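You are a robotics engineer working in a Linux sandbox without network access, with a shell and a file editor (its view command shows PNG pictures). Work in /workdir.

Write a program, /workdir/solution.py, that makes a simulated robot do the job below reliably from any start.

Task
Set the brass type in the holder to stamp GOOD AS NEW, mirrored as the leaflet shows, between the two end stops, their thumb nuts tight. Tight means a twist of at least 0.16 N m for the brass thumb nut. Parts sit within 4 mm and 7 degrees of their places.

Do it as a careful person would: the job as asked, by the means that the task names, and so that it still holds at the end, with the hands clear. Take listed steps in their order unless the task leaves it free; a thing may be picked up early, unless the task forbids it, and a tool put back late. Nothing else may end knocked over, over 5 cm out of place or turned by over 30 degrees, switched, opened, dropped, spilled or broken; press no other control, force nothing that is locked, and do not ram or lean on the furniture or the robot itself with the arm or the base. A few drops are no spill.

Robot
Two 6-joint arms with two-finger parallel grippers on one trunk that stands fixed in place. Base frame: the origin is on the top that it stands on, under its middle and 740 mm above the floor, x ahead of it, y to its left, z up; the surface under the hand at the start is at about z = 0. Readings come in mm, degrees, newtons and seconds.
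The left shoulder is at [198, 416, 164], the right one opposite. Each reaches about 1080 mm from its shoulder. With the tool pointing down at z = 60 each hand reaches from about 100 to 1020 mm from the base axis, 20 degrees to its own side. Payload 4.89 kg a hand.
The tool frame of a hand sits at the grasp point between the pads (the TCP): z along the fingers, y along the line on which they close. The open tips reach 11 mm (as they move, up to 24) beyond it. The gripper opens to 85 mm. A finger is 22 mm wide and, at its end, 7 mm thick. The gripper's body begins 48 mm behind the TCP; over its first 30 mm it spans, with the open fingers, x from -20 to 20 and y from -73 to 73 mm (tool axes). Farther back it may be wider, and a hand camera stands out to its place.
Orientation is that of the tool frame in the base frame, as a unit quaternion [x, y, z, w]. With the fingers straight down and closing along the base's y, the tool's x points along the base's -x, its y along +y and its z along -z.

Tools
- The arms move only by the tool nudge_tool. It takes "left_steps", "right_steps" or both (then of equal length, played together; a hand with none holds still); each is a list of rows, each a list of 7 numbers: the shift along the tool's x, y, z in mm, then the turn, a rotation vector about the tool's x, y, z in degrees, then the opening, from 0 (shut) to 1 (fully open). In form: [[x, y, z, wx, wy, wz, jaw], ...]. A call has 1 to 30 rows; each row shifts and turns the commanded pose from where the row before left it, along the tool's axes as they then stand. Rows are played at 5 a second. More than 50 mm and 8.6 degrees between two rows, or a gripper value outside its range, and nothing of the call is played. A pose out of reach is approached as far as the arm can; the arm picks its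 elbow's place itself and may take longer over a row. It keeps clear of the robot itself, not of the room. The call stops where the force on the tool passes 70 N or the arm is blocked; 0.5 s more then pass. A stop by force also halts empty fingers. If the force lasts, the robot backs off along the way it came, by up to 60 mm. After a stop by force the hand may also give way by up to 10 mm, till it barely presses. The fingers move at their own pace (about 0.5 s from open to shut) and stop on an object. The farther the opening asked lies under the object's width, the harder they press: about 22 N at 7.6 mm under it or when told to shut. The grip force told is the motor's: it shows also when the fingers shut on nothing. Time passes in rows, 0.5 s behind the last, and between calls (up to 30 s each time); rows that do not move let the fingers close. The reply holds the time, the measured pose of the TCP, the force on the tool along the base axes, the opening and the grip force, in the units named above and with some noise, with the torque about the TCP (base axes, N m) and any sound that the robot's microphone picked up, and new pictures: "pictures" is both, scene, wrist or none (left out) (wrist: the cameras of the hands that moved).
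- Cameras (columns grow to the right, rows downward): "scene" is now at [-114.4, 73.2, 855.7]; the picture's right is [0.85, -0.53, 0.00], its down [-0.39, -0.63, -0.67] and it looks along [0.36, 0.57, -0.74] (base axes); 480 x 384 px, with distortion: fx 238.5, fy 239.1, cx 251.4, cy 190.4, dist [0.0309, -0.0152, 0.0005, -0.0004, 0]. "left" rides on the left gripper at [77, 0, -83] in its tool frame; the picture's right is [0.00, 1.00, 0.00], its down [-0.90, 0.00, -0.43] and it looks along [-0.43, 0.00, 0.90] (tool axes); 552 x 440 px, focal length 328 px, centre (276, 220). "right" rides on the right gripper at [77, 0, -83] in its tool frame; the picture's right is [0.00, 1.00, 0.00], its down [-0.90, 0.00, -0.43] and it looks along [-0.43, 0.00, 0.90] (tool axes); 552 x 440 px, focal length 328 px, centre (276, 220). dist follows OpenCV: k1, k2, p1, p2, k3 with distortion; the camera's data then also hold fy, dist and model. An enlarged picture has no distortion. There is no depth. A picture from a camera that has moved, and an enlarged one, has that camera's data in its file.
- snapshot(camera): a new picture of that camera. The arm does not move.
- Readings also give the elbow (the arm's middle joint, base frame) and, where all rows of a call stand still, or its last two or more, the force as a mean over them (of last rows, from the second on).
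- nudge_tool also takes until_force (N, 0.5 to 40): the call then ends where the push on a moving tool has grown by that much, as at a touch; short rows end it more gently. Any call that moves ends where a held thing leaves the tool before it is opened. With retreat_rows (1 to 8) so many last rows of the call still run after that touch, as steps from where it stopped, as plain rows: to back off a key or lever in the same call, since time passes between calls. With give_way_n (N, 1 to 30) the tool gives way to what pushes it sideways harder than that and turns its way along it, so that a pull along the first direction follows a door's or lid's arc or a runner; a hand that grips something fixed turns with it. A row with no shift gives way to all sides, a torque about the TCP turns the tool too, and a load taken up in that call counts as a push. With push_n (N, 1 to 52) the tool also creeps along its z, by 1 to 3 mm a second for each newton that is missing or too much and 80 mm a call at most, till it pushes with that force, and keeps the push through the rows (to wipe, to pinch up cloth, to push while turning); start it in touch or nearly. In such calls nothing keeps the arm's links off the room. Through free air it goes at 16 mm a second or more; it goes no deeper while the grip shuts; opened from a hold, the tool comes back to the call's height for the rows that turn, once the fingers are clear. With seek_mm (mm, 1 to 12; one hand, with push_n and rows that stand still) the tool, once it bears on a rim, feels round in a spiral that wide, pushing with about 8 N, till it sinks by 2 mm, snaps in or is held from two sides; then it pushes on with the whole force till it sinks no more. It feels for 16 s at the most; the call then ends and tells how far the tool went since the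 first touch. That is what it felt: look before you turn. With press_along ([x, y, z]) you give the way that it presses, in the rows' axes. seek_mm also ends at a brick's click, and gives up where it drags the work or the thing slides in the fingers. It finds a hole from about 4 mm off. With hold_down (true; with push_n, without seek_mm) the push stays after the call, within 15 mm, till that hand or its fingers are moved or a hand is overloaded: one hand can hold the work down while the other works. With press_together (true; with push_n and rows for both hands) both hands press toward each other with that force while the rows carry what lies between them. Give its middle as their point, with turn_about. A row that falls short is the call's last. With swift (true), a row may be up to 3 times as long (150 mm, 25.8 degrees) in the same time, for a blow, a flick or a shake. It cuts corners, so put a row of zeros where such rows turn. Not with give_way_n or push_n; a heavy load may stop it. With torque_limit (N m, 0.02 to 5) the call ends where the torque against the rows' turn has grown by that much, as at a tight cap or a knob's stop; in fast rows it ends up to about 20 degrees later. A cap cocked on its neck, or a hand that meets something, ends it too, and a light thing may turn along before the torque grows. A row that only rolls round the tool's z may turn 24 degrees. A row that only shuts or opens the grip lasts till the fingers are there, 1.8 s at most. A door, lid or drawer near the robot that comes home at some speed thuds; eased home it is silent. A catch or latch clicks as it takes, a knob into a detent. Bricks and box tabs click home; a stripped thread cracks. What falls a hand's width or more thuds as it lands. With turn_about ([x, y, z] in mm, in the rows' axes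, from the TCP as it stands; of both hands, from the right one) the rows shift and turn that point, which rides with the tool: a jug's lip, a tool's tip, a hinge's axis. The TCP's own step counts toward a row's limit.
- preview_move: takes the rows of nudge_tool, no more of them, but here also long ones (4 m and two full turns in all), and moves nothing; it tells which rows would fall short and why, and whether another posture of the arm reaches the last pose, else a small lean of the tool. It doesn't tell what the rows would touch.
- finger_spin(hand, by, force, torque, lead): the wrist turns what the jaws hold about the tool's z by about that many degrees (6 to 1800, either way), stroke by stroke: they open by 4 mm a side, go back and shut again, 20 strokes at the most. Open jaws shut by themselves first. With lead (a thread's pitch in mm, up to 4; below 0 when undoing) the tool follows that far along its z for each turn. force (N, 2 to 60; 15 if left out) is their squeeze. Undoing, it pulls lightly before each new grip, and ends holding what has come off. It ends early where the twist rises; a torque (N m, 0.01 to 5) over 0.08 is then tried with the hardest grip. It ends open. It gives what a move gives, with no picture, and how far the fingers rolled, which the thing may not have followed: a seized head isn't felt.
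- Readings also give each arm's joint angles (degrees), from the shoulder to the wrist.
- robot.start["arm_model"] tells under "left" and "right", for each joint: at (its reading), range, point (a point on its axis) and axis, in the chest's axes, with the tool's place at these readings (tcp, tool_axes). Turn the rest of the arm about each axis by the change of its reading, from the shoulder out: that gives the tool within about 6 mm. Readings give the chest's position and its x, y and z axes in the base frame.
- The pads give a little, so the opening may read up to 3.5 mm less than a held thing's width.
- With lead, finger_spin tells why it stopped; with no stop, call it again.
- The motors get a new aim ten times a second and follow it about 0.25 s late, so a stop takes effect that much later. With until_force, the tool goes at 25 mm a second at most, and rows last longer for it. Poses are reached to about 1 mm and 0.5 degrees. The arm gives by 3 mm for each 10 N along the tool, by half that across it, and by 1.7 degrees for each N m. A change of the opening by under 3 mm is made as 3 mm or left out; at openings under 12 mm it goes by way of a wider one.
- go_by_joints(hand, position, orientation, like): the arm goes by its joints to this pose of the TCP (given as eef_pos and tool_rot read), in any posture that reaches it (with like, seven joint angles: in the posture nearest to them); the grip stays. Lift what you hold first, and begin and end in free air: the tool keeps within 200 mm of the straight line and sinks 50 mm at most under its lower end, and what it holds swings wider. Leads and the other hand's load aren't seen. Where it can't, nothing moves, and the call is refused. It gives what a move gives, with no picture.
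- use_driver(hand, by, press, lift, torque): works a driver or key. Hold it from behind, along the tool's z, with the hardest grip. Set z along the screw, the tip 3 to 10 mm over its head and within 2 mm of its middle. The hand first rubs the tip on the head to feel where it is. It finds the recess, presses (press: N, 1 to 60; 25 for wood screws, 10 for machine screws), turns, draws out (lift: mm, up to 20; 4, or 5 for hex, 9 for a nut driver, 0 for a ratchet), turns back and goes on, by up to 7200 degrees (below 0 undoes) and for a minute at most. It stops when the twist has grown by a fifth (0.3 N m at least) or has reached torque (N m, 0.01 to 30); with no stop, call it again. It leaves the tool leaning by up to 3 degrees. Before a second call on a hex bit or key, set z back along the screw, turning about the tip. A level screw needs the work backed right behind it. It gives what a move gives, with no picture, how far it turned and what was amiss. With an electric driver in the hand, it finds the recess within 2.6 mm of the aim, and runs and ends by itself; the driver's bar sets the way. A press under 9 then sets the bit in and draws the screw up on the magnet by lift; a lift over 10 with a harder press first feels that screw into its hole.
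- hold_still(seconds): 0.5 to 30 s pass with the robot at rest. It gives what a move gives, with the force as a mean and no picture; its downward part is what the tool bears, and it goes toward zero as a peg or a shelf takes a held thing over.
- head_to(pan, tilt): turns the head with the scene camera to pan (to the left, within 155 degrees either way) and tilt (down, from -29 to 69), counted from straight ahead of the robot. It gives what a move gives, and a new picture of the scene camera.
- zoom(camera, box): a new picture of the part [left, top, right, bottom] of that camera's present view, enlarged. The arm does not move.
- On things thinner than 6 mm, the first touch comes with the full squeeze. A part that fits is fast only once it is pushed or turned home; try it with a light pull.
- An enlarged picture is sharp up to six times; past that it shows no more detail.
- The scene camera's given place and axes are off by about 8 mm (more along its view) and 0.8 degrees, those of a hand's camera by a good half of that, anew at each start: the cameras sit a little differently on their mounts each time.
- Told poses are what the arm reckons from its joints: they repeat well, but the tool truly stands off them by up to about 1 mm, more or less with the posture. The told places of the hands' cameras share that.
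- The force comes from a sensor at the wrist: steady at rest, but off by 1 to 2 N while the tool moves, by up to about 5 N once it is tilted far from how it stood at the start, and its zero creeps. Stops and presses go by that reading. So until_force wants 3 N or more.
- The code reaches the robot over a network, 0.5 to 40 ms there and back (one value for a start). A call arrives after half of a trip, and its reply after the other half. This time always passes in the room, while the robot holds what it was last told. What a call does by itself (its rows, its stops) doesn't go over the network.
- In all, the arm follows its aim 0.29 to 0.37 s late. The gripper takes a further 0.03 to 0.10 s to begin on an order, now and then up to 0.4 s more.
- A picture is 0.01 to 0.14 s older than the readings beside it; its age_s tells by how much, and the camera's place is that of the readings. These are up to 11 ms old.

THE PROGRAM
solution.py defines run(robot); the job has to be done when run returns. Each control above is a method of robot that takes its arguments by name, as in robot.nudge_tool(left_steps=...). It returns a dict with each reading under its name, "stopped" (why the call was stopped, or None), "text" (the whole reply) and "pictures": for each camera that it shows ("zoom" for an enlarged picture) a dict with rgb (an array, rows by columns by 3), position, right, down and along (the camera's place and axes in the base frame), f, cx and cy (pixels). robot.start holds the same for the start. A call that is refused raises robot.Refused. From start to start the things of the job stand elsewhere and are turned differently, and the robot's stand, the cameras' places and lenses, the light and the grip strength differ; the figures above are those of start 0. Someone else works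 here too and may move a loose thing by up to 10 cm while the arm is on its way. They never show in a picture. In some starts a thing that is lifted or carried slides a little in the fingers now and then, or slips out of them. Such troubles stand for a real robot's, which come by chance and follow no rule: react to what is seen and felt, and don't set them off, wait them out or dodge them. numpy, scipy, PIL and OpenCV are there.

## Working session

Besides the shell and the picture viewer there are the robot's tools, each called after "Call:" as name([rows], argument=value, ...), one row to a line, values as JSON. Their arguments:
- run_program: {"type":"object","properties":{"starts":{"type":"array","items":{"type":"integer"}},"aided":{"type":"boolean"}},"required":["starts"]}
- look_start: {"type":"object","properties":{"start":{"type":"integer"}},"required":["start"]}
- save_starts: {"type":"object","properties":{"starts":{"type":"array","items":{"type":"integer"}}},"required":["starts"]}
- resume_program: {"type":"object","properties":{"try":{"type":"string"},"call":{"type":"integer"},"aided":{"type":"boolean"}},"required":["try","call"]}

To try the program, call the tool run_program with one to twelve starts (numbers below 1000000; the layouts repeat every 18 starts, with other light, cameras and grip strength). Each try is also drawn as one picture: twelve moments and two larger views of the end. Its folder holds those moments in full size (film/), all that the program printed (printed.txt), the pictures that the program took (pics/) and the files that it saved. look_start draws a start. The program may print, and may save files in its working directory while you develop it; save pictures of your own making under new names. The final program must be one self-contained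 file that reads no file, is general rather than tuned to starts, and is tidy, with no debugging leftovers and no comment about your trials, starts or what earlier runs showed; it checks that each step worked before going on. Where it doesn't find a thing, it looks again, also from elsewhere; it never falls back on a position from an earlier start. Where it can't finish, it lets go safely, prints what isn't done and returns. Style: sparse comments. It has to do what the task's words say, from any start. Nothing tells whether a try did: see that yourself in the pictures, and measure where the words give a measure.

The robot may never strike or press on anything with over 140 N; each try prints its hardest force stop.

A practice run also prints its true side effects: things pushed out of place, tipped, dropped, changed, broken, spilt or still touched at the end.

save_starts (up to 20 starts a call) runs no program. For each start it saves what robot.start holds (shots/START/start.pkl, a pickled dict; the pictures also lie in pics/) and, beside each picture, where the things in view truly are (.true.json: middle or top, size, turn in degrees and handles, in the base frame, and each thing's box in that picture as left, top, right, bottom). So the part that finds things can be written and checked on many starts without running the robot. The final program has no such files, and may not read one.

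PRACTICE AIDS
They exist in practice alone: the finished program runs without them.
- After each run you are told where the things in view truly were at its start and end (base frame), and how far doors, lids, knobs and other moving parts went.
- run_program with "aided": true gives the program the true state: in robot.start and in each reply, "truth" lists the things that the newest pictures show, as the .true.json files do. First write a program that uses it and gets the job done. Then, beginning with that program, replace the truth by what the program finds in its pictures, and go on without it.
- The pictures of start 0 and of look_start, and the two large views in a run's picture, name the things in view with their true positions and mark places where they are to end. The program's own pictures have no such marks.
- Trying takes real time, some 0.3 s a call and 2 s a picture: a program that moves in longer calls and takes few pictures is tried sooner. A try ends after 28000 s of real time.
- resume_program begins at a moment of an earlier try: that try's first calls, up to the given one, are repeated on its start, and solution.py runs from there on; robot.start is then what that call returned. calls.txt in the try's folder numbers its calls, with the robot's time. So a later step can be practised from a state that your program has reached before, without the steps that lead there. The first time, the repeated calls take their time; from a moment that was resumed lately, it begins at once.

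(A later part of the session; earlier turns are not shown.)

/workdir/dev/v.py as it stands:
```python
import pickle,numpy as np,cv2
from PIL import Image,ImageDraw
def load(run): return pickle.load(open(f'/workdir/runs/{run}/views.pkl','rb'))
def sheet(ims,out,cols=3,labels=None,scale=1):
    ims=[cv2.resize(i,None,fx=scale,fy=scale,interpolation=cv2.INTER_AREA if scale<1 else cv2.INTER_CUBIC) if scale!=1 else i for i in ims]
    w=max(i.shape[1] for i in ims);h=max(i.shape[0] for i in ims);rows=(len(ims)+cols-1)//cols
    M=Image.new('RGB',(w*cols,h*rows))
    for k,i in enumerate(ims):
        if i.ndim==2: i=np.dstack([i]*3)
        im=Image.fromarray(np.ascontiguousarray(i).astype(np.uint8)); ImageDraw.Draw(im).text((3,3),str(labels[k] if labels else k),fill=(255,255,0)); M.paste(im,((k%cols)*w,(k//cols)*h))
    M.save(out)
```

Call:
run_program(starts=[3,4,11,8,0,6])

```text
start 3: the program ran to its end; ended at 484 s after 306 calls; force stops 0; side effects: none; picture: runs/015_start3/film.png
truly, at the start (base frame, mm): letter g type middle [255.0, 364.0, 20.0], turned -76.0 degrees; letter o type middle [147.0, -181.0, 20.0], turned -95.0 degrees; letter o type middle [303.0, 420.0, 20.0], turned -99.0 degrees; letter d type middle [206.0, -132.0, 20.0], turned -95.0 degrees; blank type space middle [462.0, 65.0, 10.0], turned -164.0 degrees; letter s type middle [255.0, -190.0, 20.0], turned -95.0 degrees; blank type space middle [164.0, 112.0, 10.0], turned -31.0 degrees; letter n type middle [205.0, 390.0, 20.0], turned -179.0 degrees; letter e type middle [201.0, -185.0, 20.0], turned -95.0 degrees; letter w type middle [250.0, 429.0, 20.0], turned -99.0 degrees; black end stop middle [416.0, -4.0, 6.0], turned -111.0 degrees; black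 end stop middle [379.0, 224.0, 6.0], turned 75.0 degrees; brass thumb nut middle [398.0, 77.0, 6.0], turned -88.0 degrees; brass thumb nut middle [360.0, 136.0, 6.0], turned -117.0 degrees; leaflet middle [585.0, 121.0, 133.0], turned -90.0 degrees; letter l type middle [313.0, -141.0, 20.0], turned -95.0 degrees
truly, at the end (base frame, mm): letter g type middle [259.0, 14.0, 34.0], turned -90.0 degrees; letter o type middle [259.0, 34.0, 34.0], turned -90.0 degrees; letter o type middle [259.0, 54.0, 34.0], turned -90.0 degrees; letter d type middle [260.0, 73.0, 34.0], turned -90.0 degrees; blank type space middle [462.0, 65.0, 10.0], turned -164.0 degrees; letter a type middle [362.0, 94.0, 11.0], turned 134.0 degrees; letter s type middle [255.0, -190.0, 20.0], turned -95.0 degrees; blank type space middle [260.0, 88.0, 32.0], turned 90.0 degrees; letter n type middle [205.0, 390.0, 20.0], turned -179.0 degrees; letter e type middle [201.0, -185.0, 20.0], turned -95.0 degrees; letter w type middle [250.0, 429.0, 20.0], turned -99.0 degrees; black end stop middle [259.0, -20.0, 27.0], turned -90.0 degrees; black end stop middle [379.0, 224.0, 6.0], turned 75.0 degrees; brass thumb nut middle [259.0, -33.0, 38.0], turned 152.0 degrees; brass thumb nut middle [360.0, 136.0, 6.0], turned -117.0 degrees; leaflet middle [585.0, 121.0, 133.0], turned -90.0 degrees
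~~~~~~^~~~~~~~~~~~~~~~~~~~~~~~~~
TypeError: can't multiply sequence by non-int of type 'numpy.bool'

start 4: the program ran to its end; ended at 949 s after 543 calls; force stops 0; side effects: none; picture: runs/015_start4/film.png
truly, at the start (base frame, mm): letter g type middle [245.0, 352.0, 20.0], turned -124.0 degrees; letter o type middle [209.0, -161.0, 20.0], turned 130.0 degrees; letter o type middle [306.0, 427.0, 20.0], turned -88.0 degrees; letter d type middle [254.0, -96.0, 20.0], turned -87.0 degrees; blank type space middle [434.0, 493.0, 10.0], turned 159.0 degrees; letter s type middle [311.0, -147.0, 20.0], turned -87.0 degrees; blank type space middle [201.0, 67.0, 10.0], turned -31.0 degrees; letter e type middle [257.0, -149.0, 20.0], turned -87.0 degrees; letter w type middle [252.0, 424.0, 20.0], turned -88.0 degrees; black end stop middle [416.0, 25.0, 6.0], turned -88.0 degrees; black end stop middle [390.0, 282.0, 6.0], turned 138.0 degrees; brass thumb nut middle [399.0, 120.0, 6.0], turned -21.0 degrees; brass thumb nut middle [405.0, 221.0, 6.0], turned 14.0 degrees; leaflet middle [549.0, 249.0, 133.0], turned -90.0 degrees; letter l type middle [362.0, -90.0, 20.0], turned -87.0 degrees; dark heel lift middle [369.0, -244.0, 5.0], turned -80.0 degrees
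truly, at the end (base frame, mm): letter g type middle [309.0, 64.0, 34.0], turned -90.0 degrees; letter o type middle [309.0, 104.0, 34.0], turned -90.0 degrees; letter o type middle [309.0, 84.0, 34.0], turned -90.0 degrees; letter d type middle [309.0, 123.0, 34.0], turned -90.0 degrees; blank type space middle [309.0, 138.0, 32.0], turned 90.0 degrees; letter a type middle [309.0, 152.0, 34.0], turned -90.0 degrees; blank type space middle [309.0, 181.0, 32.0], turned 90.0 degrees; letter n type middle [309.0, 195.0, 34.0], turned -90.0 degrees; letter e type middle [309.0, 210.0, 34.0], turned -90.0 degrees; letter w type middle [309.0, 230.0, 34.0], turned -90.0 degrees; black end stop middle [309.0, 30.0, 27.0], turned -90.0 degrees; black end stop middle [309.0, 271.0, 27.0], turned 91.0 degrees; brass thumb nut middle [309.0, 17.0, 38.0], turned 67.0 degrees; brass thumb nut middle [309.0, 283.0, 38.0], turned -84.0 degrees; letter i type middle [308.0, 373.0, 20.0], turned -88.0 degrees; leaflet middle [549.0, 249.0, 133.0], turned -90.0 degrees
~~~~~~^~~~~~~~~~~~~~~~~~~~~~~~~~
TypeError: can't multiply sequence by non-int of type 'numpy.bool'

start 11: the program ran to its end; ended at 858 s after 511 calls; force stops 0; side effects: none; picture: runs/015_start11/film.png
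truly, at the start (base frame, mm): letter g type middle [245.0, 353.0, 20.0], turned -89.0 degrees; letter o type middle [254.0, -189.0, 20.0], turned -95.0 degrees; letter o type middle [298.0, 408.0, 20.0], turned -89.0 degrees; letter d type middle [316.0, -153.0, 20.0], turned -42.0 degrees; blank type space middle [414.0, 110.0, 10.0], turned 29.0 degrees; letter a type middle [203.0, 421.0, 20.0], turned -118.0 degrees; letter s type middle [362.0, -197.0, 20.0], turned -95.0 degrees; blank type space middle [432.0, 25.0, 10.0], turned -69.0 degrees; letter n type middle [191.0, 352.0, 20.0], turned -89.0 degrees; letter e type middle [308.0, -193.0, 20.0], turned -95.0 degrees; letter w type middle [244.0, 407.0, 20.0], turned -89.0 degrees; black end stop middle [397.0, 10.0, 6.0], turned 87.0 degrees; black end stop middle [364.0, 222.0, 6.0], turned 97.0 degrees; brass thumb nut middle [335.0, 58.0, 6.0], turned -111.0 degrees; brass thumb nut middle [342.0, 161.0, 6.0], turned -70.0 degrees; leaflet middle [583.0, 100.0, 133.0], turned -90.0 degrees
truly, at the end (base frame, mm): letter g type middle [259.0, 14.0, 34.0], turned -90.0 degrees; letter o type middle [259.0, 33.0, 34.0], turned -90.0 degrees; letter o type middle [259.0, 53.0, 34.0], turned -90.0 degrees; letter d type middle [259.0, 72.0, 34.0], turned -90.0 degrees; blank type space middle [259.0, 130.0, 32.0], turned 90.0 degrees; letter a type middle [259.0, 102.0, 34.0], turned -90.0 degrees; letter s type middle [259.0, 117.0, 34.0], turned -90.0 degrees; blank type space middle [259.0, 87.0, 32.0], turned 90.0 degrees; letter n type middle [259.0, 144.0, 34.0], turned -90.0 degrees; letter e type middle [259.0, 160.0, 34.0], turned -90.0 degrees; letter w type middle [259.0, 181.0,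 34.0], turned -90.0 degrees; black end stop middle [259.0, 220.0, 28.0], turned 90.0 degrees; black end stop middle [259.0, -21.0, 28.0], turned -91.0 degrees; brass thumb nut middle [259.0, -33.0, 38.0], turned -48.0 degrees; brass thumb nut middle [259.0, 233.0, 38.0], turned -28.0 degrees; letter m type middle [258.0, -135.0, 20.0], turned -95.0 degrees

start 8: the program ran to its end; ended at 610 s after 443 calls; force stops 0; side effects: none; picture: runs/015_start8/film.png
truly, at the start (base frame, mm): letter g type middle [315.0, 336.0, 20.0], turned -93.0 degrees; letter o type middle [235.0, -172.0, 20.0], turned -100.0 degrees; letter o type middle [372.0, 386.0, 20.0], turned -93.0 degrees; letter d type middle [297.0, -129.0, 20.0], turned -100.0 degrees; blank type space middle [119.0, 250.0, 10.0], turned -124.0 degrees; letter a type middle [264.0, 393.0, 20.0], turned -93.0 degrees; letter s type middle [341.0, -191.0, 20.0], turned -100.0 degrees; blank type space middle [330.0, 98.0, 10.0], turned -71.0 degrees; letter n type middle [261.0, 339.0, 20.0], turned -93.0 degrees; letter e type middle [288.0, -182.0, 20.0], turned -100.0 degrees; letter w type middle [305.0, 403.0, 20.0], turned 138.0 degrees; black end stop middle [427.0, -2.0, 6.0], turned -112.0 degrees; black end stop middle [419.0, 176.0, 6.0], turned 100.0 degrees; brass thumb nut middle [356.0, 180.0, 6.0], turned -10.0 degrees; brass thumb nut middle [406.0, 119.0, 6.0], turned -77.0 degrees; leaflet middle [585.0, 139.0, 133.0], turned -90.0 degrees
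truly, at the end (base frame, mm): letter g type middle [259.0, 14.0, 34.0], turned -90.0 degrees; letter o type middle [259.0, 34.0, 34.0], turned -90.0 degrees; letter o type middle [259.0, 54.0, 34.0], turned 90.0 degrees; letter d type middle [259.0, 73.0, 34.0], turned -90.0 degrees; blank type space middle [259.0, 132.0, 32.0], turned -90.0 degrees; letter a type middle [259.0, 102.0, 34.0], turned -90.0 degrees; letter s type middle [259.0, 118.0, 34.0], turned -90.0 degrees; blank type space middle [259.0, 88.0, 32.0], turned -90.0 degrees; letter n type middle [259.0, 146.0, 34.0], turned -90.0 degrees; letter e type middle [259.0, 162.0, 34.0], turned -90.0 degrees; letter w type middle [328.0, 169.0, 11.0], turned -140.0 degrees; black end stop middle [259.0, -20.0, 28.0], turned -90.0 degrees; black end stop middle [419.0, 176.0, 6.0], turned 100.0 degrees; brass thumb nut middle [356.0, 180.0, 6.0], turned -7.0 degrees; brass thumb nut middle [259.0, -33.0, 38.0], turned -1.0 degrees; letter i type middle [369.0, 333.0, 20.0], turned -93.0 degrees
~~~~~~^~~~~~~~~~~~~~~~~~~~~~~~~~
TypeError: can't multiply sequence by non-int of type 'numpy.bool'

start 0: the program ran to its end; ended at 882 s after 503 calls; force stops 0; side effects: none; picture: runs/015_start0/film.png
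truly, at the start (base frame, mm): letter g type middle [169.0, 789.0, 20.0], turned -104.0 degrees; letter o type middle [246.0, 329.0, 20.0], turned -95.0 degrees; letter o type middle [210.0, 873.0, 20.0], turned -77.0 degrees; letter d type middle [314.0, 387.0, 20.0], turned 144.0 degrees; blank type space middle [163.0, 686.0, 10.0], turned 113.0 degrees; letter a type middle [105.0, 848.0, 20.0], turned -77.0 degrees; letter s type middle [354.0, 319.0, 20.0], turned -95.0 degrees; blank type space middle [331.0, 664.0, 10.0], turned 149.0 degrees; letter n type middle [118.0, 796.0, 20.0], turned -77.0 degrees; letter e type middle [300.0, 324.0, 20.0], turned -95.0 degrees; letter w type middle [158.0, 861.0, 20.0], turned -77.0 degrees; black end stop middle [361.0, 748.0, 6.0], turned 92.0 degrees; brass thumb nut middle [367.0, 538.0, 6.0], turned -95.0 degrees; brass thumb nut middle [347.0, 619.0, 6.0], turned 45.0 degrees; leaflet middle [583.0, -40.0, 133.0], turned -90.0 degrees; letter i type middle [223.0, 821.0, 20.0], turned -77.0 degrees
truly, at the end (base frame, mm): letter g type middle [260.0, 515.0, 34.0], turned -90.0 degrees; letter o type middle [259.0, 534.0, 34.0], turned -90.0 degrees; letter o type middle [260.0, 554.0, 34.0], turned -90.0 degrees; letter d type middle [259.0, 573.0, 34.0], turned -90.0 degrees; blank type space middle [259.0, 588.0, 32.0], turned 90.0 degrees; letter a type middle [260.0, 603.0, 34.0], turned -90.0 degrees; letter s type middle [260.0, 618.0, 34.0], turned -90.0 degrees; blank type space middle [259.0, 632.0, 32.0], turned 90.0 degrees; letter n type middle [259.0, 646.0, 34.0], turned -90.0 degrees; letter e type middle [259.0, 662.0, 34.0], turned -90.0 degrees; letter w type middle [259.0, 682.0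, 34.0], turned -90.0 degrees; black end stop middle [260.0, 721.0, 28.0], turned 90.0 degrees; black end stop middle [259.0, 480.0, 27.0], turned -91.0 degrees; brass thumb nut middle [259.0, 733.0, 38.0], turned -33.0 degrees; brass thumb nut middle [259.0, 467.0, 38.0], turned -1.0 degrees; letter m type middle [251.0, 383.0, 20.0], turned -95.0 degrees

start 6: the program ran to its end; ended at 914 s after 573 calls; force stops 0; side effects: none; picture: runs/015_start6/film.png
truly, at the start (base frame, mm): letter g type middle [271.0, 383.0, 20.0], turned -87.0 degrees; letter o type middle [318.0, -125.0, 20.0], turned -93.0 degrees; letter o type middle [322.0, 440.0, 20.0], turned -87.0 degrees; letter d type middle [391.0, -59.0, 20.0], turned 164.0 degrees; blank type space middle [254.0, 176.0, 11.0], turned 82.0 degrees; letter a type middle [215.0, 434.0, 20.0], turned -87.0 degrees; letter s type middle [412.0, -133.0, 20.0], turned -120.0 degrees; blank type space middle [495.0, 296.0, 10.0], turned -128.0 degrees; letter n type middle [235.0, 395.0, 20.0], turned 160.0 degrees; letter e type middle [372.0, -128.0, 20.0], turned -93.0 degrees; letter w type middle [284.0, 454.0, 20.0], turned -88.0 degrees; black end stop middle [485.0, 54.0, 6.0], turned -153.0 degrees; black end stop middle [445.0, 226.0, 6.0], turned 92.0 degrees; brass thumb nut middle [459.0, 119.0, 6.0], turned -63.0 degrees; brass thumb nut middle [457.0, 166.0, 6.0], turned 129.0 degrees; leaflet middle [633.0, 150.0, 133.0], turned -90.0 degrees
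truly, at the end (base frame, mm): letter g type middle [309.0, 63.0, 34.0], turned -90.0 degrees; letter o type middle [309.0, 83.0, 34.0], turned -90.0 degrees; letter o type middle [309.0, 103.0, 34.0], turned -90.0 degrees; letter d type middle [309.0, 122.0, 34.0], turned -90.0 degrees; blank type space middle [309.0, 137.0, 32.0], turned 90.0 degrees; letter a type middle [309.0, 153.0, 34.0], turned -90.0 degrees; letter s type middle [309.0, 169.0, 34.0], turned -90.0 degrees; blank type space middle [309.0, 182.0, 32.0], turned -90.0 degrees; letter n type middle [309.0, 196.0, 34.0], turned -90.0 degrees; letter e type middle [310.0, 211.0, 34.0], turned -90.0 degrees; letter w type middle [309.0, 231.0, 34.0], turned -90.0 degrees; black end stop middle [309.0, 29.0, 28.0], turned -90.0 degrees; black end stop middle [309.0, 270.0, 28.0], turned 90.0 degrees; brass thumb nut middle [309.0, 283.0, 38.0], turned -8.0 degrees; brass thumb nut middle [309.0, 17.0, 38.0], turned -147.0 degrees; letter m type middle [321.0, -71.0, 20.0], turned -93.0 degrees
```

```bash
cd /workdir; for s in 3 4 11 8 0 6; do echo "=== $s"; grep -E "bar|FAILED|PRINT|locate|search|SOUND|DETOUR|Error|line [0-9]+|False|end real" runs/015_start$s/log.txt | cut -c1-200; done; grep -E "STOP" runs/015_start0/log.txt | cut -c1-200
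```

```text
=== 3
 450 bar right (197.7,441.3,44.3|260,0.0)
 450 bar right (197.7,441.3,44.3|80,0.0)
 450 plan right  (197.0,437.4,47.1|-10,-0.0) 29.0 -> (338.4,74.6,38.9|270,-0.0) DETOUR
 450 bar right (197.0,437.4,47.1|-10,-0.0)
 450 plan right  (195.5,428.7,43.9|80,20.0) 27.0 -> (338.4,83.4,35.7|270,20.0) DETOUR
 453 bar right (195.5,428.7,43.9|80,20.0)
 453 plan right  (195.2,426.6,43.0|260,-25.0) 27.0 -> (338.4,63.7,34.9|270,-25.0) DETOUR
 453 bar right (195.2,426.6,43.0|260,-25.0)
 453 plan right  (208.4,435.4,44.5|-10,-25.0) 29.0 -> (338.4,63.0,36.4|270,-25.0) DETOUR
 458 plan right  (208.8,435.4,45.2|-9,-25.0) 29.0 -> (338.4,63.0,36.4|270,-25.0) DETOUR
 473 PRINT the A slipped out of the fingers
  File "solution.py", line 2000, in run
  File "solution.py", line 1917, in run
  File "solution.py", line 1894, in work
  File "solution.py", line 1991, in do
  File "solution.py", line 1866, in do_step
  File "solution.py", line 1839, in attempt
  File "solution.py", line 1636, in approach
  File "solution.py", line 1591, in choose
    bench.search(kind, near)
  File "solution.py", line 1947, in g
  File "solution.py", line 1520, in search
TypeError: can't multiply sequence by non-int of type 'numpy.bool'
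 483 end real 357.1 75
=== 4
 885 check v103 False nut(308.9,278.1,38.6|-0 h11 s0.13) [ 0.   0.8  0.1  0.  -0.  -0. ]
 908 locate v104-107 [308.8 277.4  38.5] nut(308.9,283.8,39.3|21 h11 s0.88) tilt 179
 908 locate v104-107 [308.8 277.4  38.5] space(308.5,284.7,40.5|-95 h20 s0.28) tilt 64
 908 PRINT the nut is not in its place
 927 PRINT the nut slipped out of the fingers
  File "solution.py", line 2000, in run
  File "solution.py", line 1917, in run
  File "solution.py", line 1894, in work
  File "solution.py", line 1991, in do
  File "solution.py", line 1866, in do_step
  File "solution.py", line 1839, in attempt
  File "solution.py", line 1636, in approach
  File "solution.py", line 1591, in choose
    bench.search(kind, near)
  File "solution.py", line 1947, in g
  File "solution.py", line 1520, in search
TypeError: can't multiply sequence by non-int of type 'numpy.bool'
 949 end real 686.0 118
=== 11
 422 bar right (203.4,424.2,44.3|242,0.0)
 422 bar right (203.4,424.2,44.3|62,0.0)
 422 plan right  (201.5,420.7,47.1|-28,0.0) 29.0 -> (363.9,100.1,38.9|270,-0.0) DETOUR
 426 plan right  (202.7,421.3,47.5|-28,0.0) 29.0 -> (363.9,100.1,38.9|270,-0.0) DETOUR
 857 PRINT the last look does not show the E in its place
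 857 end real 628.7 107
=== 8
 408 plan left  (273.9,392.5,45.5|176,20.0) 29.0 -> (364.9,59.7,37.3|270,20.0) DETOUR
 413 plan left  (273.8,392.4,45.5|177,20.0) 29.0 -> (364.9,59.7,37.3|270,20.0) DETOUR
 601 PRINT the W slipped out of the fingers
  File "solution.py", line 2000, in run
  File "solution.py", line 1917, in run
  File "solution.py", line 1894, in work
  File "solution.py", line 1991, in do
  File "solution.py", line 1866, in do_step
  File "solution.py", line 1839, in attempt
  File "solution.py", line 1636, in approach
  File "solution.py", line 1591, in choose
    bench.search(kind, near)
  File "solution.py", line 1947, in g
  File "solution.py", line 1520, in search
TypeError: can't multiply sequence by non-int of type 'numpy.bool'
 610 end real 462.4 97
=== 0
  83 bar left (259.5,479.9,52.1|-90,0.0)
 124 bar left (259.6,466.9,59.8|-90,0.0)
 882 end real 628.5 107
=== 6
 338 plan right  (322.4,440.2,47.1|4,-0.0) 32.0 -> (389.0,150.8,38.8|270,0.0) DETOUR
 344 plan right  (321.5,440.1,48.0|3,0.0) 32.0 -> (389.0,150.8,38.8|270,-0.0) DETOUR
 419 plan right  (240.9,178.6,33.1|173,-25.0) 24.0 -> (414.0,53.0,22.3|90,65.0) DETOUR
 426 plan right  (267.0,174.9,33.1|-8,-25.0) 21.0 -> (414.0,53.0,22.3|90,65.0) DETOUR
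 426 plan right  (267.0,174.9,33.1|-8,-25.0) 21.0 -> (414.0,53.0,22.3|90,65.0) DETOUR
 435 plan right  (240.7,178.5,33.5|172,-25.0) 24.0 -> (414.0,53.0,22.3|90,65.0) DETOUR
 435 plan right  (240.7,178.5,33.5|172,-25.0) 24.0 -> (414.0,53.0,22.3|90,65.0) DETOUR
 446 plan right  (241.3,178.4,33.2|172,-25.0) 24.0 -> (414.0,53.0,22.3|90,65.0) DETOUR
 496 bar right (214.1,438.5,44.3|-87,0.0)
 496 bar right (214.1,438.5,44.3|93,0.0)
 496 plan right  (214.3,434.5,46.9|3,0.0) 29.0 -> (389.0,100.8,38.9|270,-0.0) DETOUR
 496 bar right (214.3,434.5,46.9|3,0.0)
 496 plan right  (223.7,435.0,45.2|183,20.0) 23.0 -> (389.0,110.2,37.3|270,20.0) DETOUR
 503 plan right  (223.9,435.0,45.3|183,20.0) 26.0 -> (389.0,110.2,37.3|270,20.0) DETOUR
 914 end real 668.9 120
 148 STOP stopped in row 3 (left hand): it sank and bears again, or is held from two sides; the commanded pose is now the measured one
 322 STOP the twist at the wrist rose to the torque asked for
 856 STOP the twist at the wrist rose to the torque asked for
```

View /workdir/runs/015_start0/film.png

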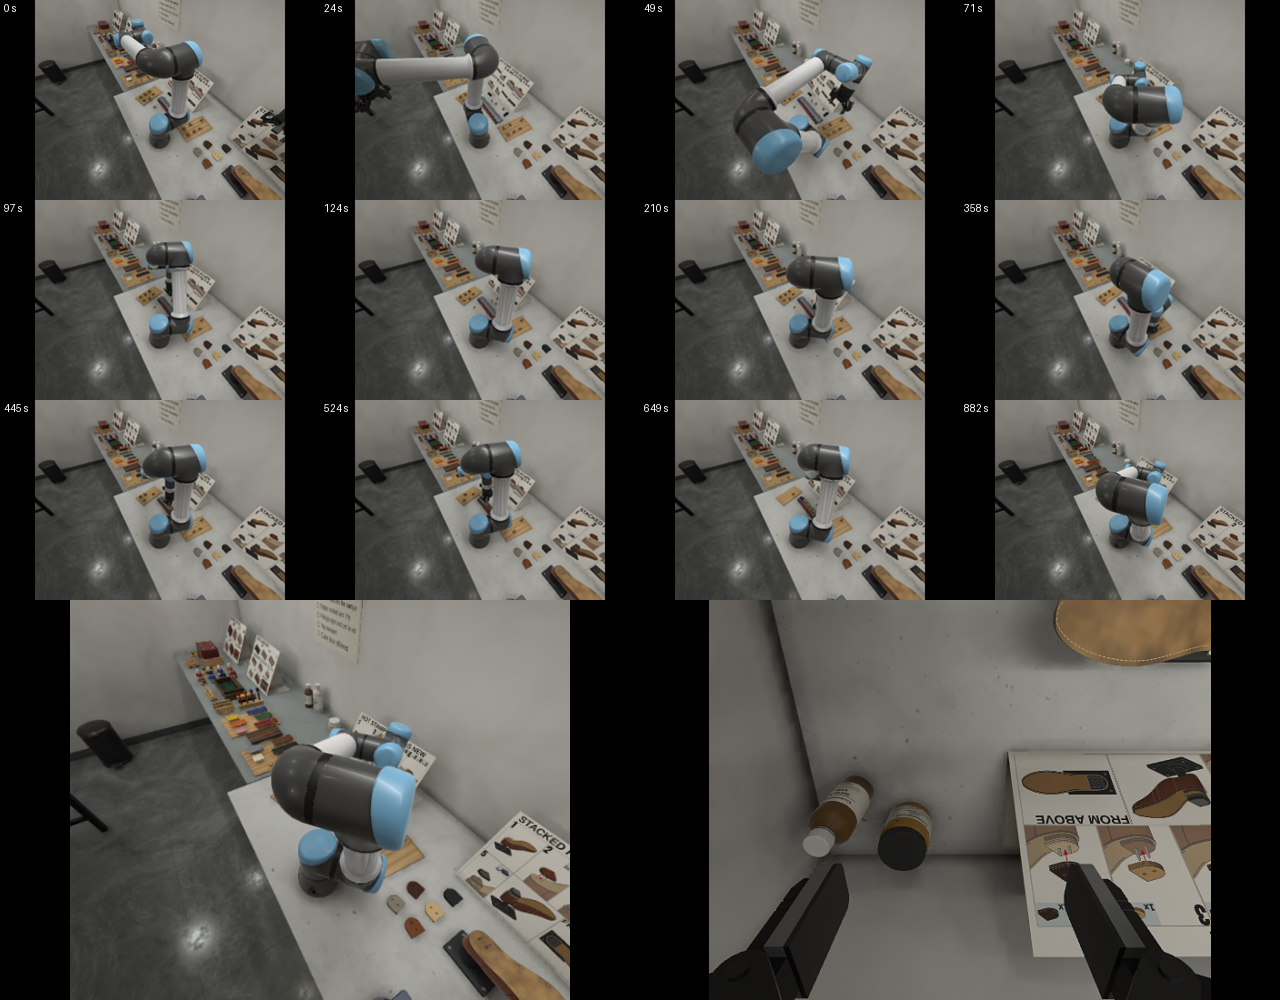

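```bash
cd /workdir; sed -n '/step 12W/,$p' runs/015_start4/log.txt | head -60| cut -c1-200; grep -E "holder v" runs/015_start4/log.txt; grep -E "holder v" runs/015_start11/log.txt | tail -12; tail -8 runs/015_start11/log.txt
```

```text
 615 == step 12W
 615 plan right  (251.7,425.4,44.3|-88,0.0) 33.0 -> (309.6,232.7,58.3|270,0.0) 
 617 look v84 W(251.7,424.9,19.7|2 h23 s1.05) -> W(251.9,425.1,20.0|2 h23 s0.96)
 617 plan right  (251.9,425.6,44.3|-88,0.0) 33.0 -> (309.6,232.7,58.3|270,0.0) 
 622 took v85 20.8 [-0.2  0.  23.8] s0.94 [-0.1 -0.   0.2]
 626 held [ 0.5 -0.1 23. ] s0.70 [ 0.7 -0.1 -0.8 -0.1 -0.4  0.1]
 626 holder v86 [309.1 146.4   0. ] -0.0 share 0.70 [ 0.2 -1.3  0.4  0. ]
 634 lower 1.2 [-0.1  0.3  1.2] [-0.7 -0.8  0.7]
 637 released (308.5,230.5,57.4|270,0.3)
 639 check v87 True W(308.7,230.6,33.6|0 h23 s0.99) [-0.4  2.6  0.1  0.  -0.   0. ]
 639 == step 13stop
 639 plan right  (390.4,282.6,30.1|-42,0.0) 33.0 -> (309.6,270.9,52.1|270,0.0) 
 642 look v88 stop(390.4,282.6,5.4|-132 h11 s0.97) -> stop(389.7,283.5,4.6|-132 h11 s0.90)
 642 plan right  (389.7,283.5,30.1|-42,0.0) 33.0 -> (309.6,270.9,52.1|270,0.0) 
 647 took v89 20.8 [ 0.5 -0.  25.1] s0.84 [ 0.2 -0.4 -0.5]
 651 held [ 0.   0.  26.3] s0.97 [-0.5  0.   1.2 -0.  -0.5  0.1]
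 651 holder v90 [308.7 145.6   0. ] -0.0 share 0.51 [-0.3 -0.8  0.1 -0. ]
 655 lower 19.9 [ 0.1  0.6 19.9] [-0.8 -1.1  1. ]
 663 STOP stopped in row 3 (right hand): it sank and bears again, or is held from two sides; the commanded pose is now the measured one
 663 seek [309.  271.9  52.4]
 665 released (309.0,271.9,52.4|-89,-0.1)
 667 check v91 True stop(309.5,266.1,27.5|-182 h11 s0.44) [ 0.7  0.2 -0.  -0.  -0.  -1.6]
 667 == step 14nut
 680 survey space(549.6,273.5,10.5|19 h21 s0.51)1 I(308.1,372.7,19.4|3 h23 s0.84)4 stop(514.3,118.5,10.5|-183 h21 s0.53)1 stop(339.4,-427.8,5.5|-90 h11 s0.54)1 M(200.9,-97.6,19.6|3 h23 s0.87)2 nut(406
 680 plan right  (406.0,222.1,26.8|192,0.0) 35.3 -> (309.6,283.9,59.8|270,0.0) 
 687 look v100 nut(406.0,222.1,5.3|12 h11 s0.89) -> nut(404.3,221.4,6.5|12 h11 s0.80)
 687 plan right  (404.3,221.4,26.8|192,0.0) 35.3 -> (309.6,283.9,59.8|270,0.0) 
 693 took v101 22.4 [ 0.3  0.  20.9] s0.78 [ 0.1 -0.1  0.4]
 698 held [ 1.1 -0.  19.3] s0.83 [ 0.7 -0.  -1.6 -0.  -0.5 -0. ]
 698 holder v102 [308.7 144.1   0. ] -0.0 share 0.45 [-0.  -1.5  0.1 -0. ]
 702 lower 5.8 [ 0.  -0.3  5.8] [-0.5 -0.6  0.6]
 719 seek [306.3 278.4  69. ]
 877 STOP the twist at the wrist rose to the torque asked for
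 885 check v103 False nut(308.9,278.1,38.6|-0 h11 s0.13) [ 0.   0.8  0.1  0.  -0.  -0. ]
 908 locate v104-107 [308.8 277.4  38.5] nut(308.9,283.8,39.3|21 h11 s0.88) tilt 179
 908 locate v104-107 [308.8 277.4  38.5] space(308.5,284.7,40.5|-95 h20 s0.28) tilt 64
 908 PRINT the nut is not in its place
 908 plan right  (308.9,283.8,58.8|261,0.0) 35.3 -> (309.6,283.9,59.8|270,0.0) 
 919 look v108 nut(308.9,283.8,39.3|21 h11 s1.00) -> nut(308.8,283.5,39.6|21 h11 s1.00)
 919 plan right  (308.8,283.5,58.8|261,0.0) 35.3 -> (309.6,283.9,59.8|270,0.0) 
 926 took v109 23.2 [ 0.3  0.  21.1] s0.64 [0.  1.2 0.1]
 927 STOP stopped in row 3 (right hand): the held thing left the tool; the commanded pose is now the measured one
 927 PRINT the nut slipped out of the fingers
 938 parked right
 949 Traceback (most recent call last):
  File "solution.py", line 2000, in run
    try: _run(robot)
         ~~~~^^^^^^^
  File "solution.py", line 1917, in run
    job.work()
    ~~~~~~~~^^
  File "solution.py", line 1894, in work
    self.do_step(place)
    ~~~~~~~~~~~~^^^^^^^
  File "solution.py", line 1991, in do
    NOW['job']=self; NOW['step']='%d%s'%(self.steps.index(place),place.kind); log('== step',NOW['step']); return _do(self,place)
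                                                                                                                 ~~~^^^^^^^^^^^^
  File "solution.py", line 1866, in do_step
    if self.attempt(place):
       ~~~~~~~~~~~~^^^^^^^
  82 holder v38 [308.9 150.2   0. ] -0.0 share 0.94 [-0.6 -0.3  0.1 -0. ]
 110 holder v42 [308.6 150.2   0. ] -0.0 share 0.95 [-0.3 -0.   0.   0. ]
 302 holder v46 [309.2 150.3   0. ] 0.0 share 0.94 [-0.4 -0.3  0.4  0. ]
 330 holder v50 [309.  150.2   0. ] -0.0 share 0.97 [-0.2 -0.1  0.5 -0. ]
 360 holder v54 [309.1 150.2   0. ] 0.0 share 0.93 [0.1 0.  0.5 0. ]
 385 holder v58 [309.  150.2   0. ] -0.0 share 0.97 [-0.1  0.   0.5 -0. ]
 427 holder v62 [308.8 150.2   0. ] -0.0 share 1.00 [ 0.2 -0.   0.1 -0. ]
 488 holder v66 [308.8 150.2   0. ] -0.0 share 1.00 [-0.2 -0.   0.4 -0. ]
 519 holder v70 [308.8 150.2   0. ] -0.0 share 0.89 [-0.   0.   0.5 -0. ]
 548 holder v74 [309.  150.2   0. ] -0.0 share 0.93 [0.2 0.  0.4 0. ]
 574 holder v78 [308.9 150.2   0. ] -0.0 share 1.00 [-0.1  0.   0.6 -0. ]
 602 holder v82 [308.8 147.7   0. ] -0.0 share 0.86 [-0.1 -2.5  0.4 -0. ]
 626 holder v86 [309.1 146.4   0. ] -0.0 share 0.70 [ 0.2 -1.3  0.4  0. ]
 651 holder v90 [308.7 145.6   0. ] -0.0 share 0.51 [-0.3 -0.8  0.1 -0. ]
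 698 holder v102 [308.7 144.1   0. ] -0.0 share 0.45 [-0.  -1.5  0.1 -0. ]
 562 holder v85 [258.8  99.5   0. ] 0.1 share 0.81 [ 0.  -0.3  0.1 -0. ]
 586 holder v89 [258.9 100.3   0. ] 0.1 share 0.82 [ 0.1  0.8 -0.2 -0. ]
 610 holder v93 [259.   99.8   0. ] 0.1 share 0.81 [ 0.1 -0.5 -0.3  0. ]
 636 holder v97 [258.9 100.2   0. ] 0.1 share 0.83 [-0.1  0.4 -0.3 -0. ]
 852 holder v99 [258.9 100.2   0. ] 0.1 share 1.00 [-0.  -0.  -0.4  0.1]
 852 holder v100 [258.9  99.8   0. ] 0.2 share 1.00 [ 0.  -0.4 -0.6  0. ]
 854 holder v101 [258.8  99.8   0. ] 0.1 share 0.99 [-0.1  0.   0.  -0. ]
 854 holder v102 [258.8  99.7   0. ] 0.1 share 0.97 [-0.  -0.1 -0.4 -0. ]
 856 holder v103 [258.5  99.6   0. ] 0.1 share 0.96 [-0.2 -0.1 -0.4  0. ]
 856 holder v104 [258.6  99.6   0. ] 0.1 share 1.00 [ 0.   0.  -0.4  0. ]
 857 holder v105 [258.6  99.6   0. ] 0.2 share 0.94 [ 0.1  0.  -0.2  0. ]
 857 holder v106 [258.8  99.6   0. ] 0.1 share 0.99 [ 0.2 -0.   0.3 -0. ]
 856 holder v104 [258.6  99.6   0. ] 0.1 share 1.00 [ 0.   0.  -0.4  0. ]
 856 check v104 True O(258.6,53.0,33.4|0 h23 s0.96) [-0.1 -1.  -0.1  0.  -0.   0.3]
 856 check v104 True D(258.5,71.9,33.5|0 h23 s1.02) [-0.1 -1.2  0.   0.  -0.  -0.1]
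 857 holder v105 [258.6  99.6   0. ] 0.2 share 0.94 [ 0.1  0.  -0.2  0. ]
 857 check v105 True stop(259.5,-22.5,27.5|3 h11 s0.44) [ 0.5 -1.8  0.   0.  -0.   2.7]
 857 holder v106 [258.8  99.6   0. ] 0.1 share 0.99 [ 0.2 -0.   0.3 -0. ]
 857 PRINT the last look does not show the E in its place
 857 end real 628.7 107
```

```bash
cd /workdir/dev; cat show.py lib.py
```

```text
from lib import *
import sys
run=sys.argv[1]; only=[int(a) if a.isdigit() else a for a in sys.argv[4:]]
V=views(run,only); ims=[]
for v in V:
    im=overlay(v,v.found)
    if v.holder and v.tag in('aim',): draw(v,v.holder(in_sight(v,holder_edges(),v.holder,holder_boxes(v.holder)).points),im,(255,0,255))
    ims.append(im)
sheet(ims,'m1.png',int(sys.argv[2]),['%d %s %s'%(v.n,v.tag,v.d['step']) for v in V],float(sys.argv[3]))
import glob,pickle,json
exec(''.join(open(f).read() for f in sorted(glob.glob('/workdir/dev/src/*.py'))))
from v import sheet
class FakeArm:
    def __init__(s,side='left'): s.side=side; s.mount_error=np.zeros(6); s.white=np.ones(3,np.float32); s.width=85
def views(run,only=None):
    V=pickle.load(open(glob.glob(f'/workdir/runs/{run}*/views.pkl')[0],'rb')); out=[]
    for i,v in enumerate(V):
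        if only and not (v['tag'] in only or i in only): continue
        if 'jpg' in v: v['rgb']=cv2.imdecode(v['jpg'],1)
        a=FakeArm(v['side']); a.width=v['w']; a.mount_error=v['mount']; a.white=v['white']; a.pose=Pose(v['position'],np.column_stack([v[k] for k in('right','down','along')]))*MOUNT.inv(); w=View(v,a); w.d=v; w.tag=v['tag']; w.n=i; out.append(w)
        w.holder=Pose(*v['holder']) if 'holder' in v else None
        w.found=[Part(k,Pose(p,R),s) for k,p,R,s in v.get('found',[])]; w.expected=[Part(k,Pose(p,R),s) for k,p,R,s in v.get('expected',[])]
    return out
def draw(view,P,im=None,col=(0,255,0),k=1):
    im=cv2.resize(view.raw,None,fx=k,fy=k,interpolation=cv2.INTER_CUBIC) if im is None else im
    for u in (view.project(P)+.5)*k:
        if abs(u).max()<5000: cv2.circle(im,(int(u[0]),int(u[1])),1 if k>1 else 0,col,-1)
    return im

def overlay(v,parts,k=1):
    im=cv2.resize(v.raw,None,fx=k,fy=k,interpolation=cv2.INTER_CUBIC)
    for p in parts:
        draw(v,p.pose(p.edges(v).points),im,k=k); u=(v.project(p.pose.p)*k).astype(int)
        cv2.putText(im,'%s %.2f'%(p.kind,p.score),(int(u[0])-20,int(u[1])-15),0,.4,(255,0,0),1)
    return im
def desc(p): return '%s(%.0f,%.0f,%.1f|%.0f h%.0f s%.2f)'%(p.kind,*p.pose.p,p.pose.yaw,p.height,p.score)
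```

```bash
cd /workdir/dev; python3 show.py 015_start4 3 0.9 78 82 86 90 102 103
```

```text
(no output)
```

View /workdir/dev/m1.png

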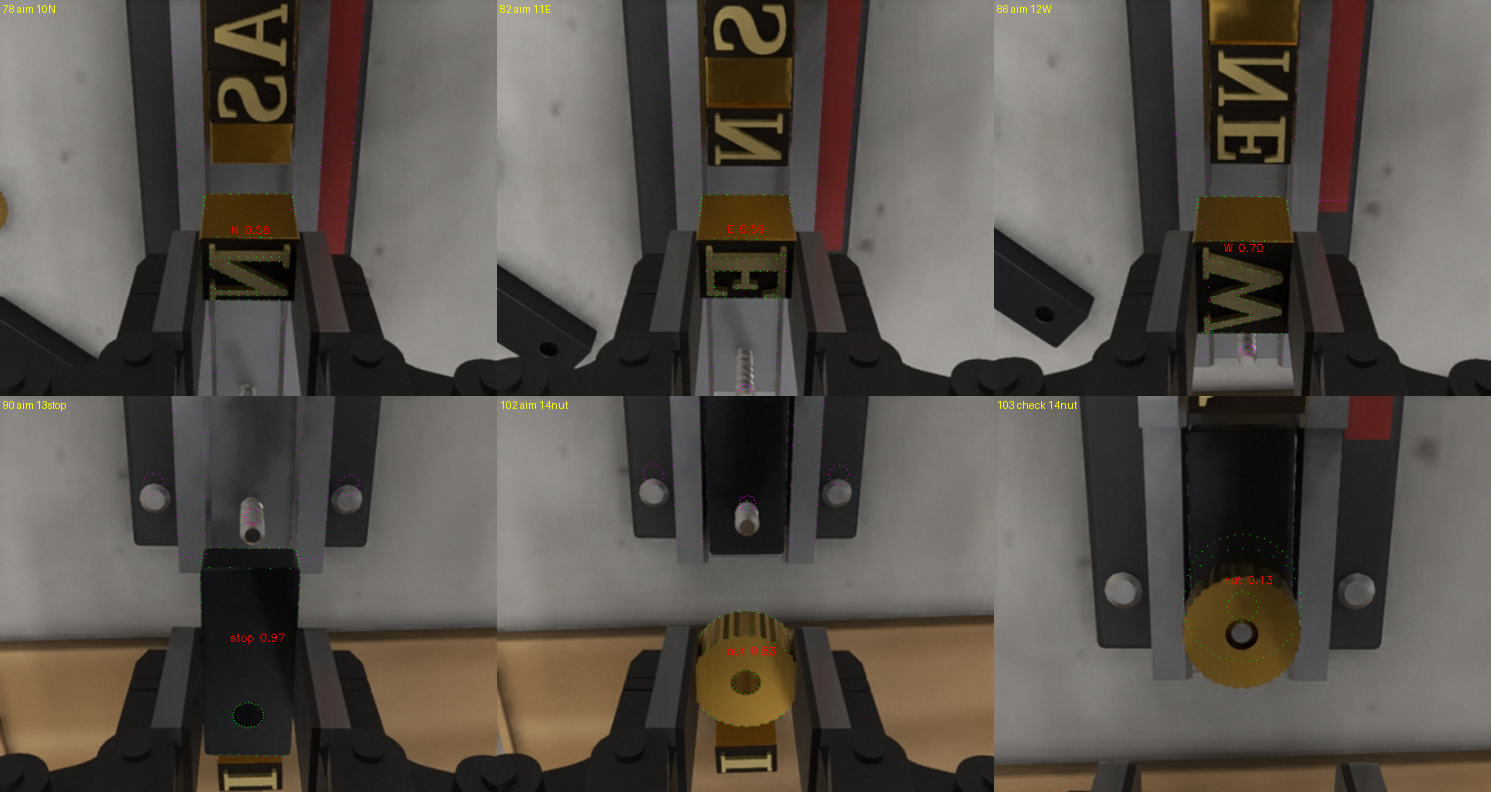

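```bash
cd /workdir; grep -E "step|holder v|held|released|check|lower" runs/015_start11/log.txt | cut -c1-140 | sed -n '12,200p'
```

```text
 270 check v43 True nut(258.7,-33.8,39.3|0 h11 s0.88) [ 0.  -0.4  0.8 -0.  -0.  -0. ]
 270 == step 2G
 302 held [ 3.7 -0.  24.9] s0.62 [ 0.1 -0.  -0.3  0.  -0.1 -0. ]
 302 holder v46 [258.7  99.9   0. ] 0.1 share 0.97 [-0.2  0.1 -0.1  0. ]
 309 lower 0.5 [-0.2  0.2  0.5] [-0.1 -0.2  0.7]
 312 released (259.5,17.4,59.2|-90,0.2)
 314 check v47 True G(259.5,13.8,33.3|1 h23 s0.88) [ 0.6 -0.8 -0.2  0.   0.   0.5]
 314 == step 3O
 326 held [ 3.2 -0.  24.7] s0.64 [-0.1 -0.  -0.1 -0.   0.6  0. ]
 326 holder v50 [259.  100.1   0. ] 0.1 share 0.96 [ 0.3  0.1  0.  -0. ]
 333 lower -0.0 [ 0.2  0.4 -0. ] [ 0.5 -0.1  1.3]
 337 released (259.2,36.6,58.5|270,-0.9)
 339 check v51 True O(259.2,33.7,33.4|0 h23 s0.96) [ 0.1 -0.6 -0.1  0.   0.   0.1]
 339 == step 4O
 353 held [ 2.6 -0.  25.1] s0.66 [ 0.1 -0.   0.1  0.   0.2 -0.1]
 353 holder v54 [258.7 100.1   0. ] 0.1 share 0.94 [-0.3 -0.  -0.  -0. ]
 360 lower 0.3 [0.4 0.  0.3] [ 0.1 -0.3  0.3]
 363 released (258.1,56.2,59.0|270,-0.4)
 366 check v55 True O(258.9,54.3,33.4|0 h23 s0.97) [ 0.1 -0.2 -0.1  0.   0.   0.2]
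 366 == step 5D
 381 held [-3.1 -0.1 24.4] s0.66 [ 0.6 -0.1 -1.  -0.  -0.3 -0. ]
 381 holder v58 [258.8 100.1   0. ] 0.1 share 0.92 [ 0.1 -0.  -0.4 -0. ]
 388 lower 1.0 [-0.2  0.7  1. ] [ 0.4 -0.3  1. ]
 392 released (259.2,75.3,58.6|90,0.3)
 394 check v59 True D(258.8,72.6,33.1|0 h23 s0.87) [-0.  -1.1 -0.4  0.   0.   0.2]
 394 == step 6space
 408 held [ 6.6 -0.1 27.4] s0.88 [ 0.  -0.1  0.6  0.  -1.2 -0.1]
 408 holder v62 [258.8 100.1   0. ] 0.1 share 0.93 [ 0.   0.  -0.1  0. ]
 415 lower -0.2 [ 0.3  0.2 -0.2] [ 0.1 -0.4  0.5]
 418 released (258.3,95.3,59.0|270,1.4)
 420 check v63 True space(258.4,87.4,31.5|-0 h19 s0.50) [-0.4 -1.4 -0.   0.  -0.  -0.6]
 420 == step 7A
 443 released (364.3,100.7,39.8|-90,-0.2)
 460 held [ 3.9 -0.  25.5] s0.60 [-0.2 -0.  -0.1 -0.   0.6  0. ]
 460 holder v69 [258.7 100.1   0. ] 0.1 share 0.91 [-0.  -0.   0.2  0. ]
 467 lower 0.0 [-0.3  0.4  0. ] [0.1 0.  0.9]
 471 released (258.8,105.8,58.9|-90,-0.6)
 473 check v70 True A(258.9,102.6,33.1|0 h23 s1.00) [ 0.1 -0.9 -0.4  0.  -0.   0. ]
 473 == step 8S
 485 held [ 5.3 -0.  23.9] s0.52 [ 0.2 -0.  -0.2  0.   0.9 -0. ]
 485 holder v73 [258.8  99.8   0. ] 0.1 share 0.89 [ 0.1 -0.3  0.   0. ]
 493 lower 0.0 [-0.   0.1  0. ] [0.5 0.  1. ]
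 496 released (259.0,123.4,57.6|-90,-1.1)
 498 check v74 True S(258.7,118.7,33.5|-0 h23 s0.95) [-0.  -0.1 -0.   0.  -0.  -0.2]
 498 == step 9space
 511 held [ 7.  -0.  27.6] s0.92 [-0.1 -0.   0.4 -0.  -0.6 -0. ]
 511 holder v77 [258.9  99.8   0. ] 0.2 share 0.84 [ 0.1  0.  -0.   0.1]
 518 lower -0.5 [ 0.1  0.5 -0.5] [ 0.5 -0.4  0.9]
 522 released (259.2,139.0,58.4|-90,0.7)
 524 check v78 True space(259.0,131.2,31.5|0 h19 s0.56) [ 0.2 -0.7 -0.   0.   0.   0.2]
 524 == step 10N
 535 held [ 4.5  0.  25.2] s0.51 [ 0.1  0.  -0.  -0.   0.2  0. ]
 535 holder v81 [258.8  99.8   0. ] 0.1 share 0.92 [-0.1  0.   0.1 -0.1]
 542 lower 0.3 [0.3 0.2 0.3] [ 0.3 -0.4  0.7]
 546 released (258.3,149.9,59.3|-90,0.2)
 548 check v82 True N(258.4,145.7,33.2|1 h23 s0.91) [-0.3 -0.4 -0.3  0.  -0.   0.5]
 548 == step 11E
 562 held [ 4.7  0.  25. ] s0.55 [-0.2  0.   0.1 -0.1  0.9  0.1]
 562 holder v85 [258.8  99.5   0. ] 0.1 share 0.81 [ 0.  -0.3  0.1 -0. ]
 569 lower -0.0 [-0.2  0.2 -0. ] [ 0.2 -0.3  0.6]
 572 released (258.5,164.6,58.4|-90,-0.8)
 574 check v86 True E(258.4,160.1,33.4|1 h23 s0.97) [-0.3 -1.3 -0.1  0.  -0.   0.4]
 574 == step 12W
 586 held [ 0.8 -0.1 25. ] s0.61 [ 0.  -0.1 -0.  -0.1  0.   0.1]
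 586 holder v89 [258.9 100.3   0. ] 0.1 share 0.82 [ 0.1  0.8 -0.2 -0. ]
 593 lower 0.1 [-0.4  0.3  0.1] [ 0.  -0.6  0. ]
 596 released (259.2,182.4,59.6|-90,0.3)
 598 check v90 True W(259.0,181.3,33.5|0 h23 s0.98) [ 0.2 -0.6 -0.   0.   0.   0.2]
 598 == step 13stop
 610 held [-0.2  0.  26.1] s0.96 [-0.3  0.   1.4 -0.   0.3  0.1]
 610 holder v93 [259.   99.8   0. ] 0.1 share 0.81 [ 0.1 -0.5 -0.3  0. ]
 618 lower -1.5 [ 0.1  0.4 -1.5] [ 0.1 -0.3  0.6]
 619 released (258.8,220.5,52.1|-90,-0.6)
 622 check v94 True stop(258.3,220.3,27.2|-182 h11 s0.64) [-0.5  0.1 -0.3  0.  -0.  -1.7]
 622 == step 14nut
 636 held [ 0.2 -0.  20.5] s0.95 [ 0.3 -0.  -0.5 -0.  -0.7 -0. ]
 636 holder v97 [258.9 100.2   0. ] 0.1 share 0.83 [-0.1  0.4 -0.3 -0. ]
 642 lower 0.9 [-0.  -0.1  0.9] [-0.3 -0.3  0.5]
 848 check v98 True nut(258.8,232.7,39.4|0 h11 s0.94) [ 0.  -0.8  0.9 -0.  -0.  -0. ]
 852 holder v99 [258.9 100.2   0. ] 0.1 share 1.00 [-0.  -0.  -0.4  0.1]
 852 check v99 True A(259.0,101.6,33.5|0 h23 s1.05) [ 0.1 -2.  -0.  -0.   0.  -0. ]
 852 check v99 True S(259.0,117.0,33.4|0 h23 s0.91) [ 0.1 -2.2 -0.1  0.   0.  -0.1]
 852 holder v100 [258.9  99.8   0. ] 0.2 share 1.00 [ 0.  -0.4 -0.6  0. ]
 852 check v100 True W(259.2,180.9,33.4|0 h23 s0.93) [ 0.5 -0.6 -0.1 -0.  -0.   0.2]
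 852 check v100 True stop(257.3,220.2,27.6|-180 h11 s0.36) [-1.3  0.1  0.1  0.  -0.  -0.1]
 852 check v100 True nut(258.6,232.7,39.2|0 h11 s0.93) [ 0.  -0.4  0.7 -0.  -0.  -0. ]
 854 holder v101 [258.8  99.8   0. ] 0.1 share 0.99 [-0.1  0.   0.  -0. ]
 854 check v101 True space(259.8,87.4,31.4|0 h19 s0.38) [ 1.  -1.1 -0.1 -0.   0.  -0. ]
 854 check v101 True space(258.7,129.5,31.6|0 h19 s0.43) [-0.1 -2.4  0.1 -0.   0.   0.1]
 854 check v101 True N(258.5,143.9,33.7|0 h23 s0.91) [-0.2 -2.2  0.2  0.   0.   0.3]
 854 holder v102 [258.8  99.7   0. ] 0.1 share 0.97 [-0.  -0.1 -0.4 -0. ]
 856 holder v103 [258.5  99.6   0. ] 0.1 share 0.96 [-0.2 -0.1 -0.4  0. ]
 856 check v103 True nut(258.9,-33.3,39.4|0 h11 s0.48) [ 0.   0.4  0.9  0.   0.  -0. ]
 856 check v103 True G(259.3,13.3,33.4|1 h23 s0.94) [ 0.6 -1.  -0.1  0.  -0.   0.4]
 856 check v103 True O(259.1,32.9,33.5|0 h23 s1.03) [ 0.4 -0.9 -0.  -0.   0.   0.2]
 856 holder v104 [258.6  99.6   0. ] 0.1 share 1.00 [ 0.   0.  -0.4  0. ]
 856 check v104 True O(258.6,53.0,33.4|0 h23 s0.96) [-0.1 -1.  -0.1  0.  -0.   0.3]
 856 check v104 True D(258.5,71.9,33.5|0 h23 s1.02) [-0.1 -1.2  0.   0.  -0.  -0.1]
 857 holder v105 [258.6  99.6   0. ] 0.2 share 0.94 [ 0.1  0.  -0.2  0. ]
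 857 check v105 True stop(259.5,-22.5,27.5|3 h11 s0.44) [ 0.5 -1.8  0.   0.  -0.   2.7]
 857 holder v106 [258.8  99.6   0. ] 0.1 share 0.99 [ 0.2 -0.   0.3 -0. ]
```

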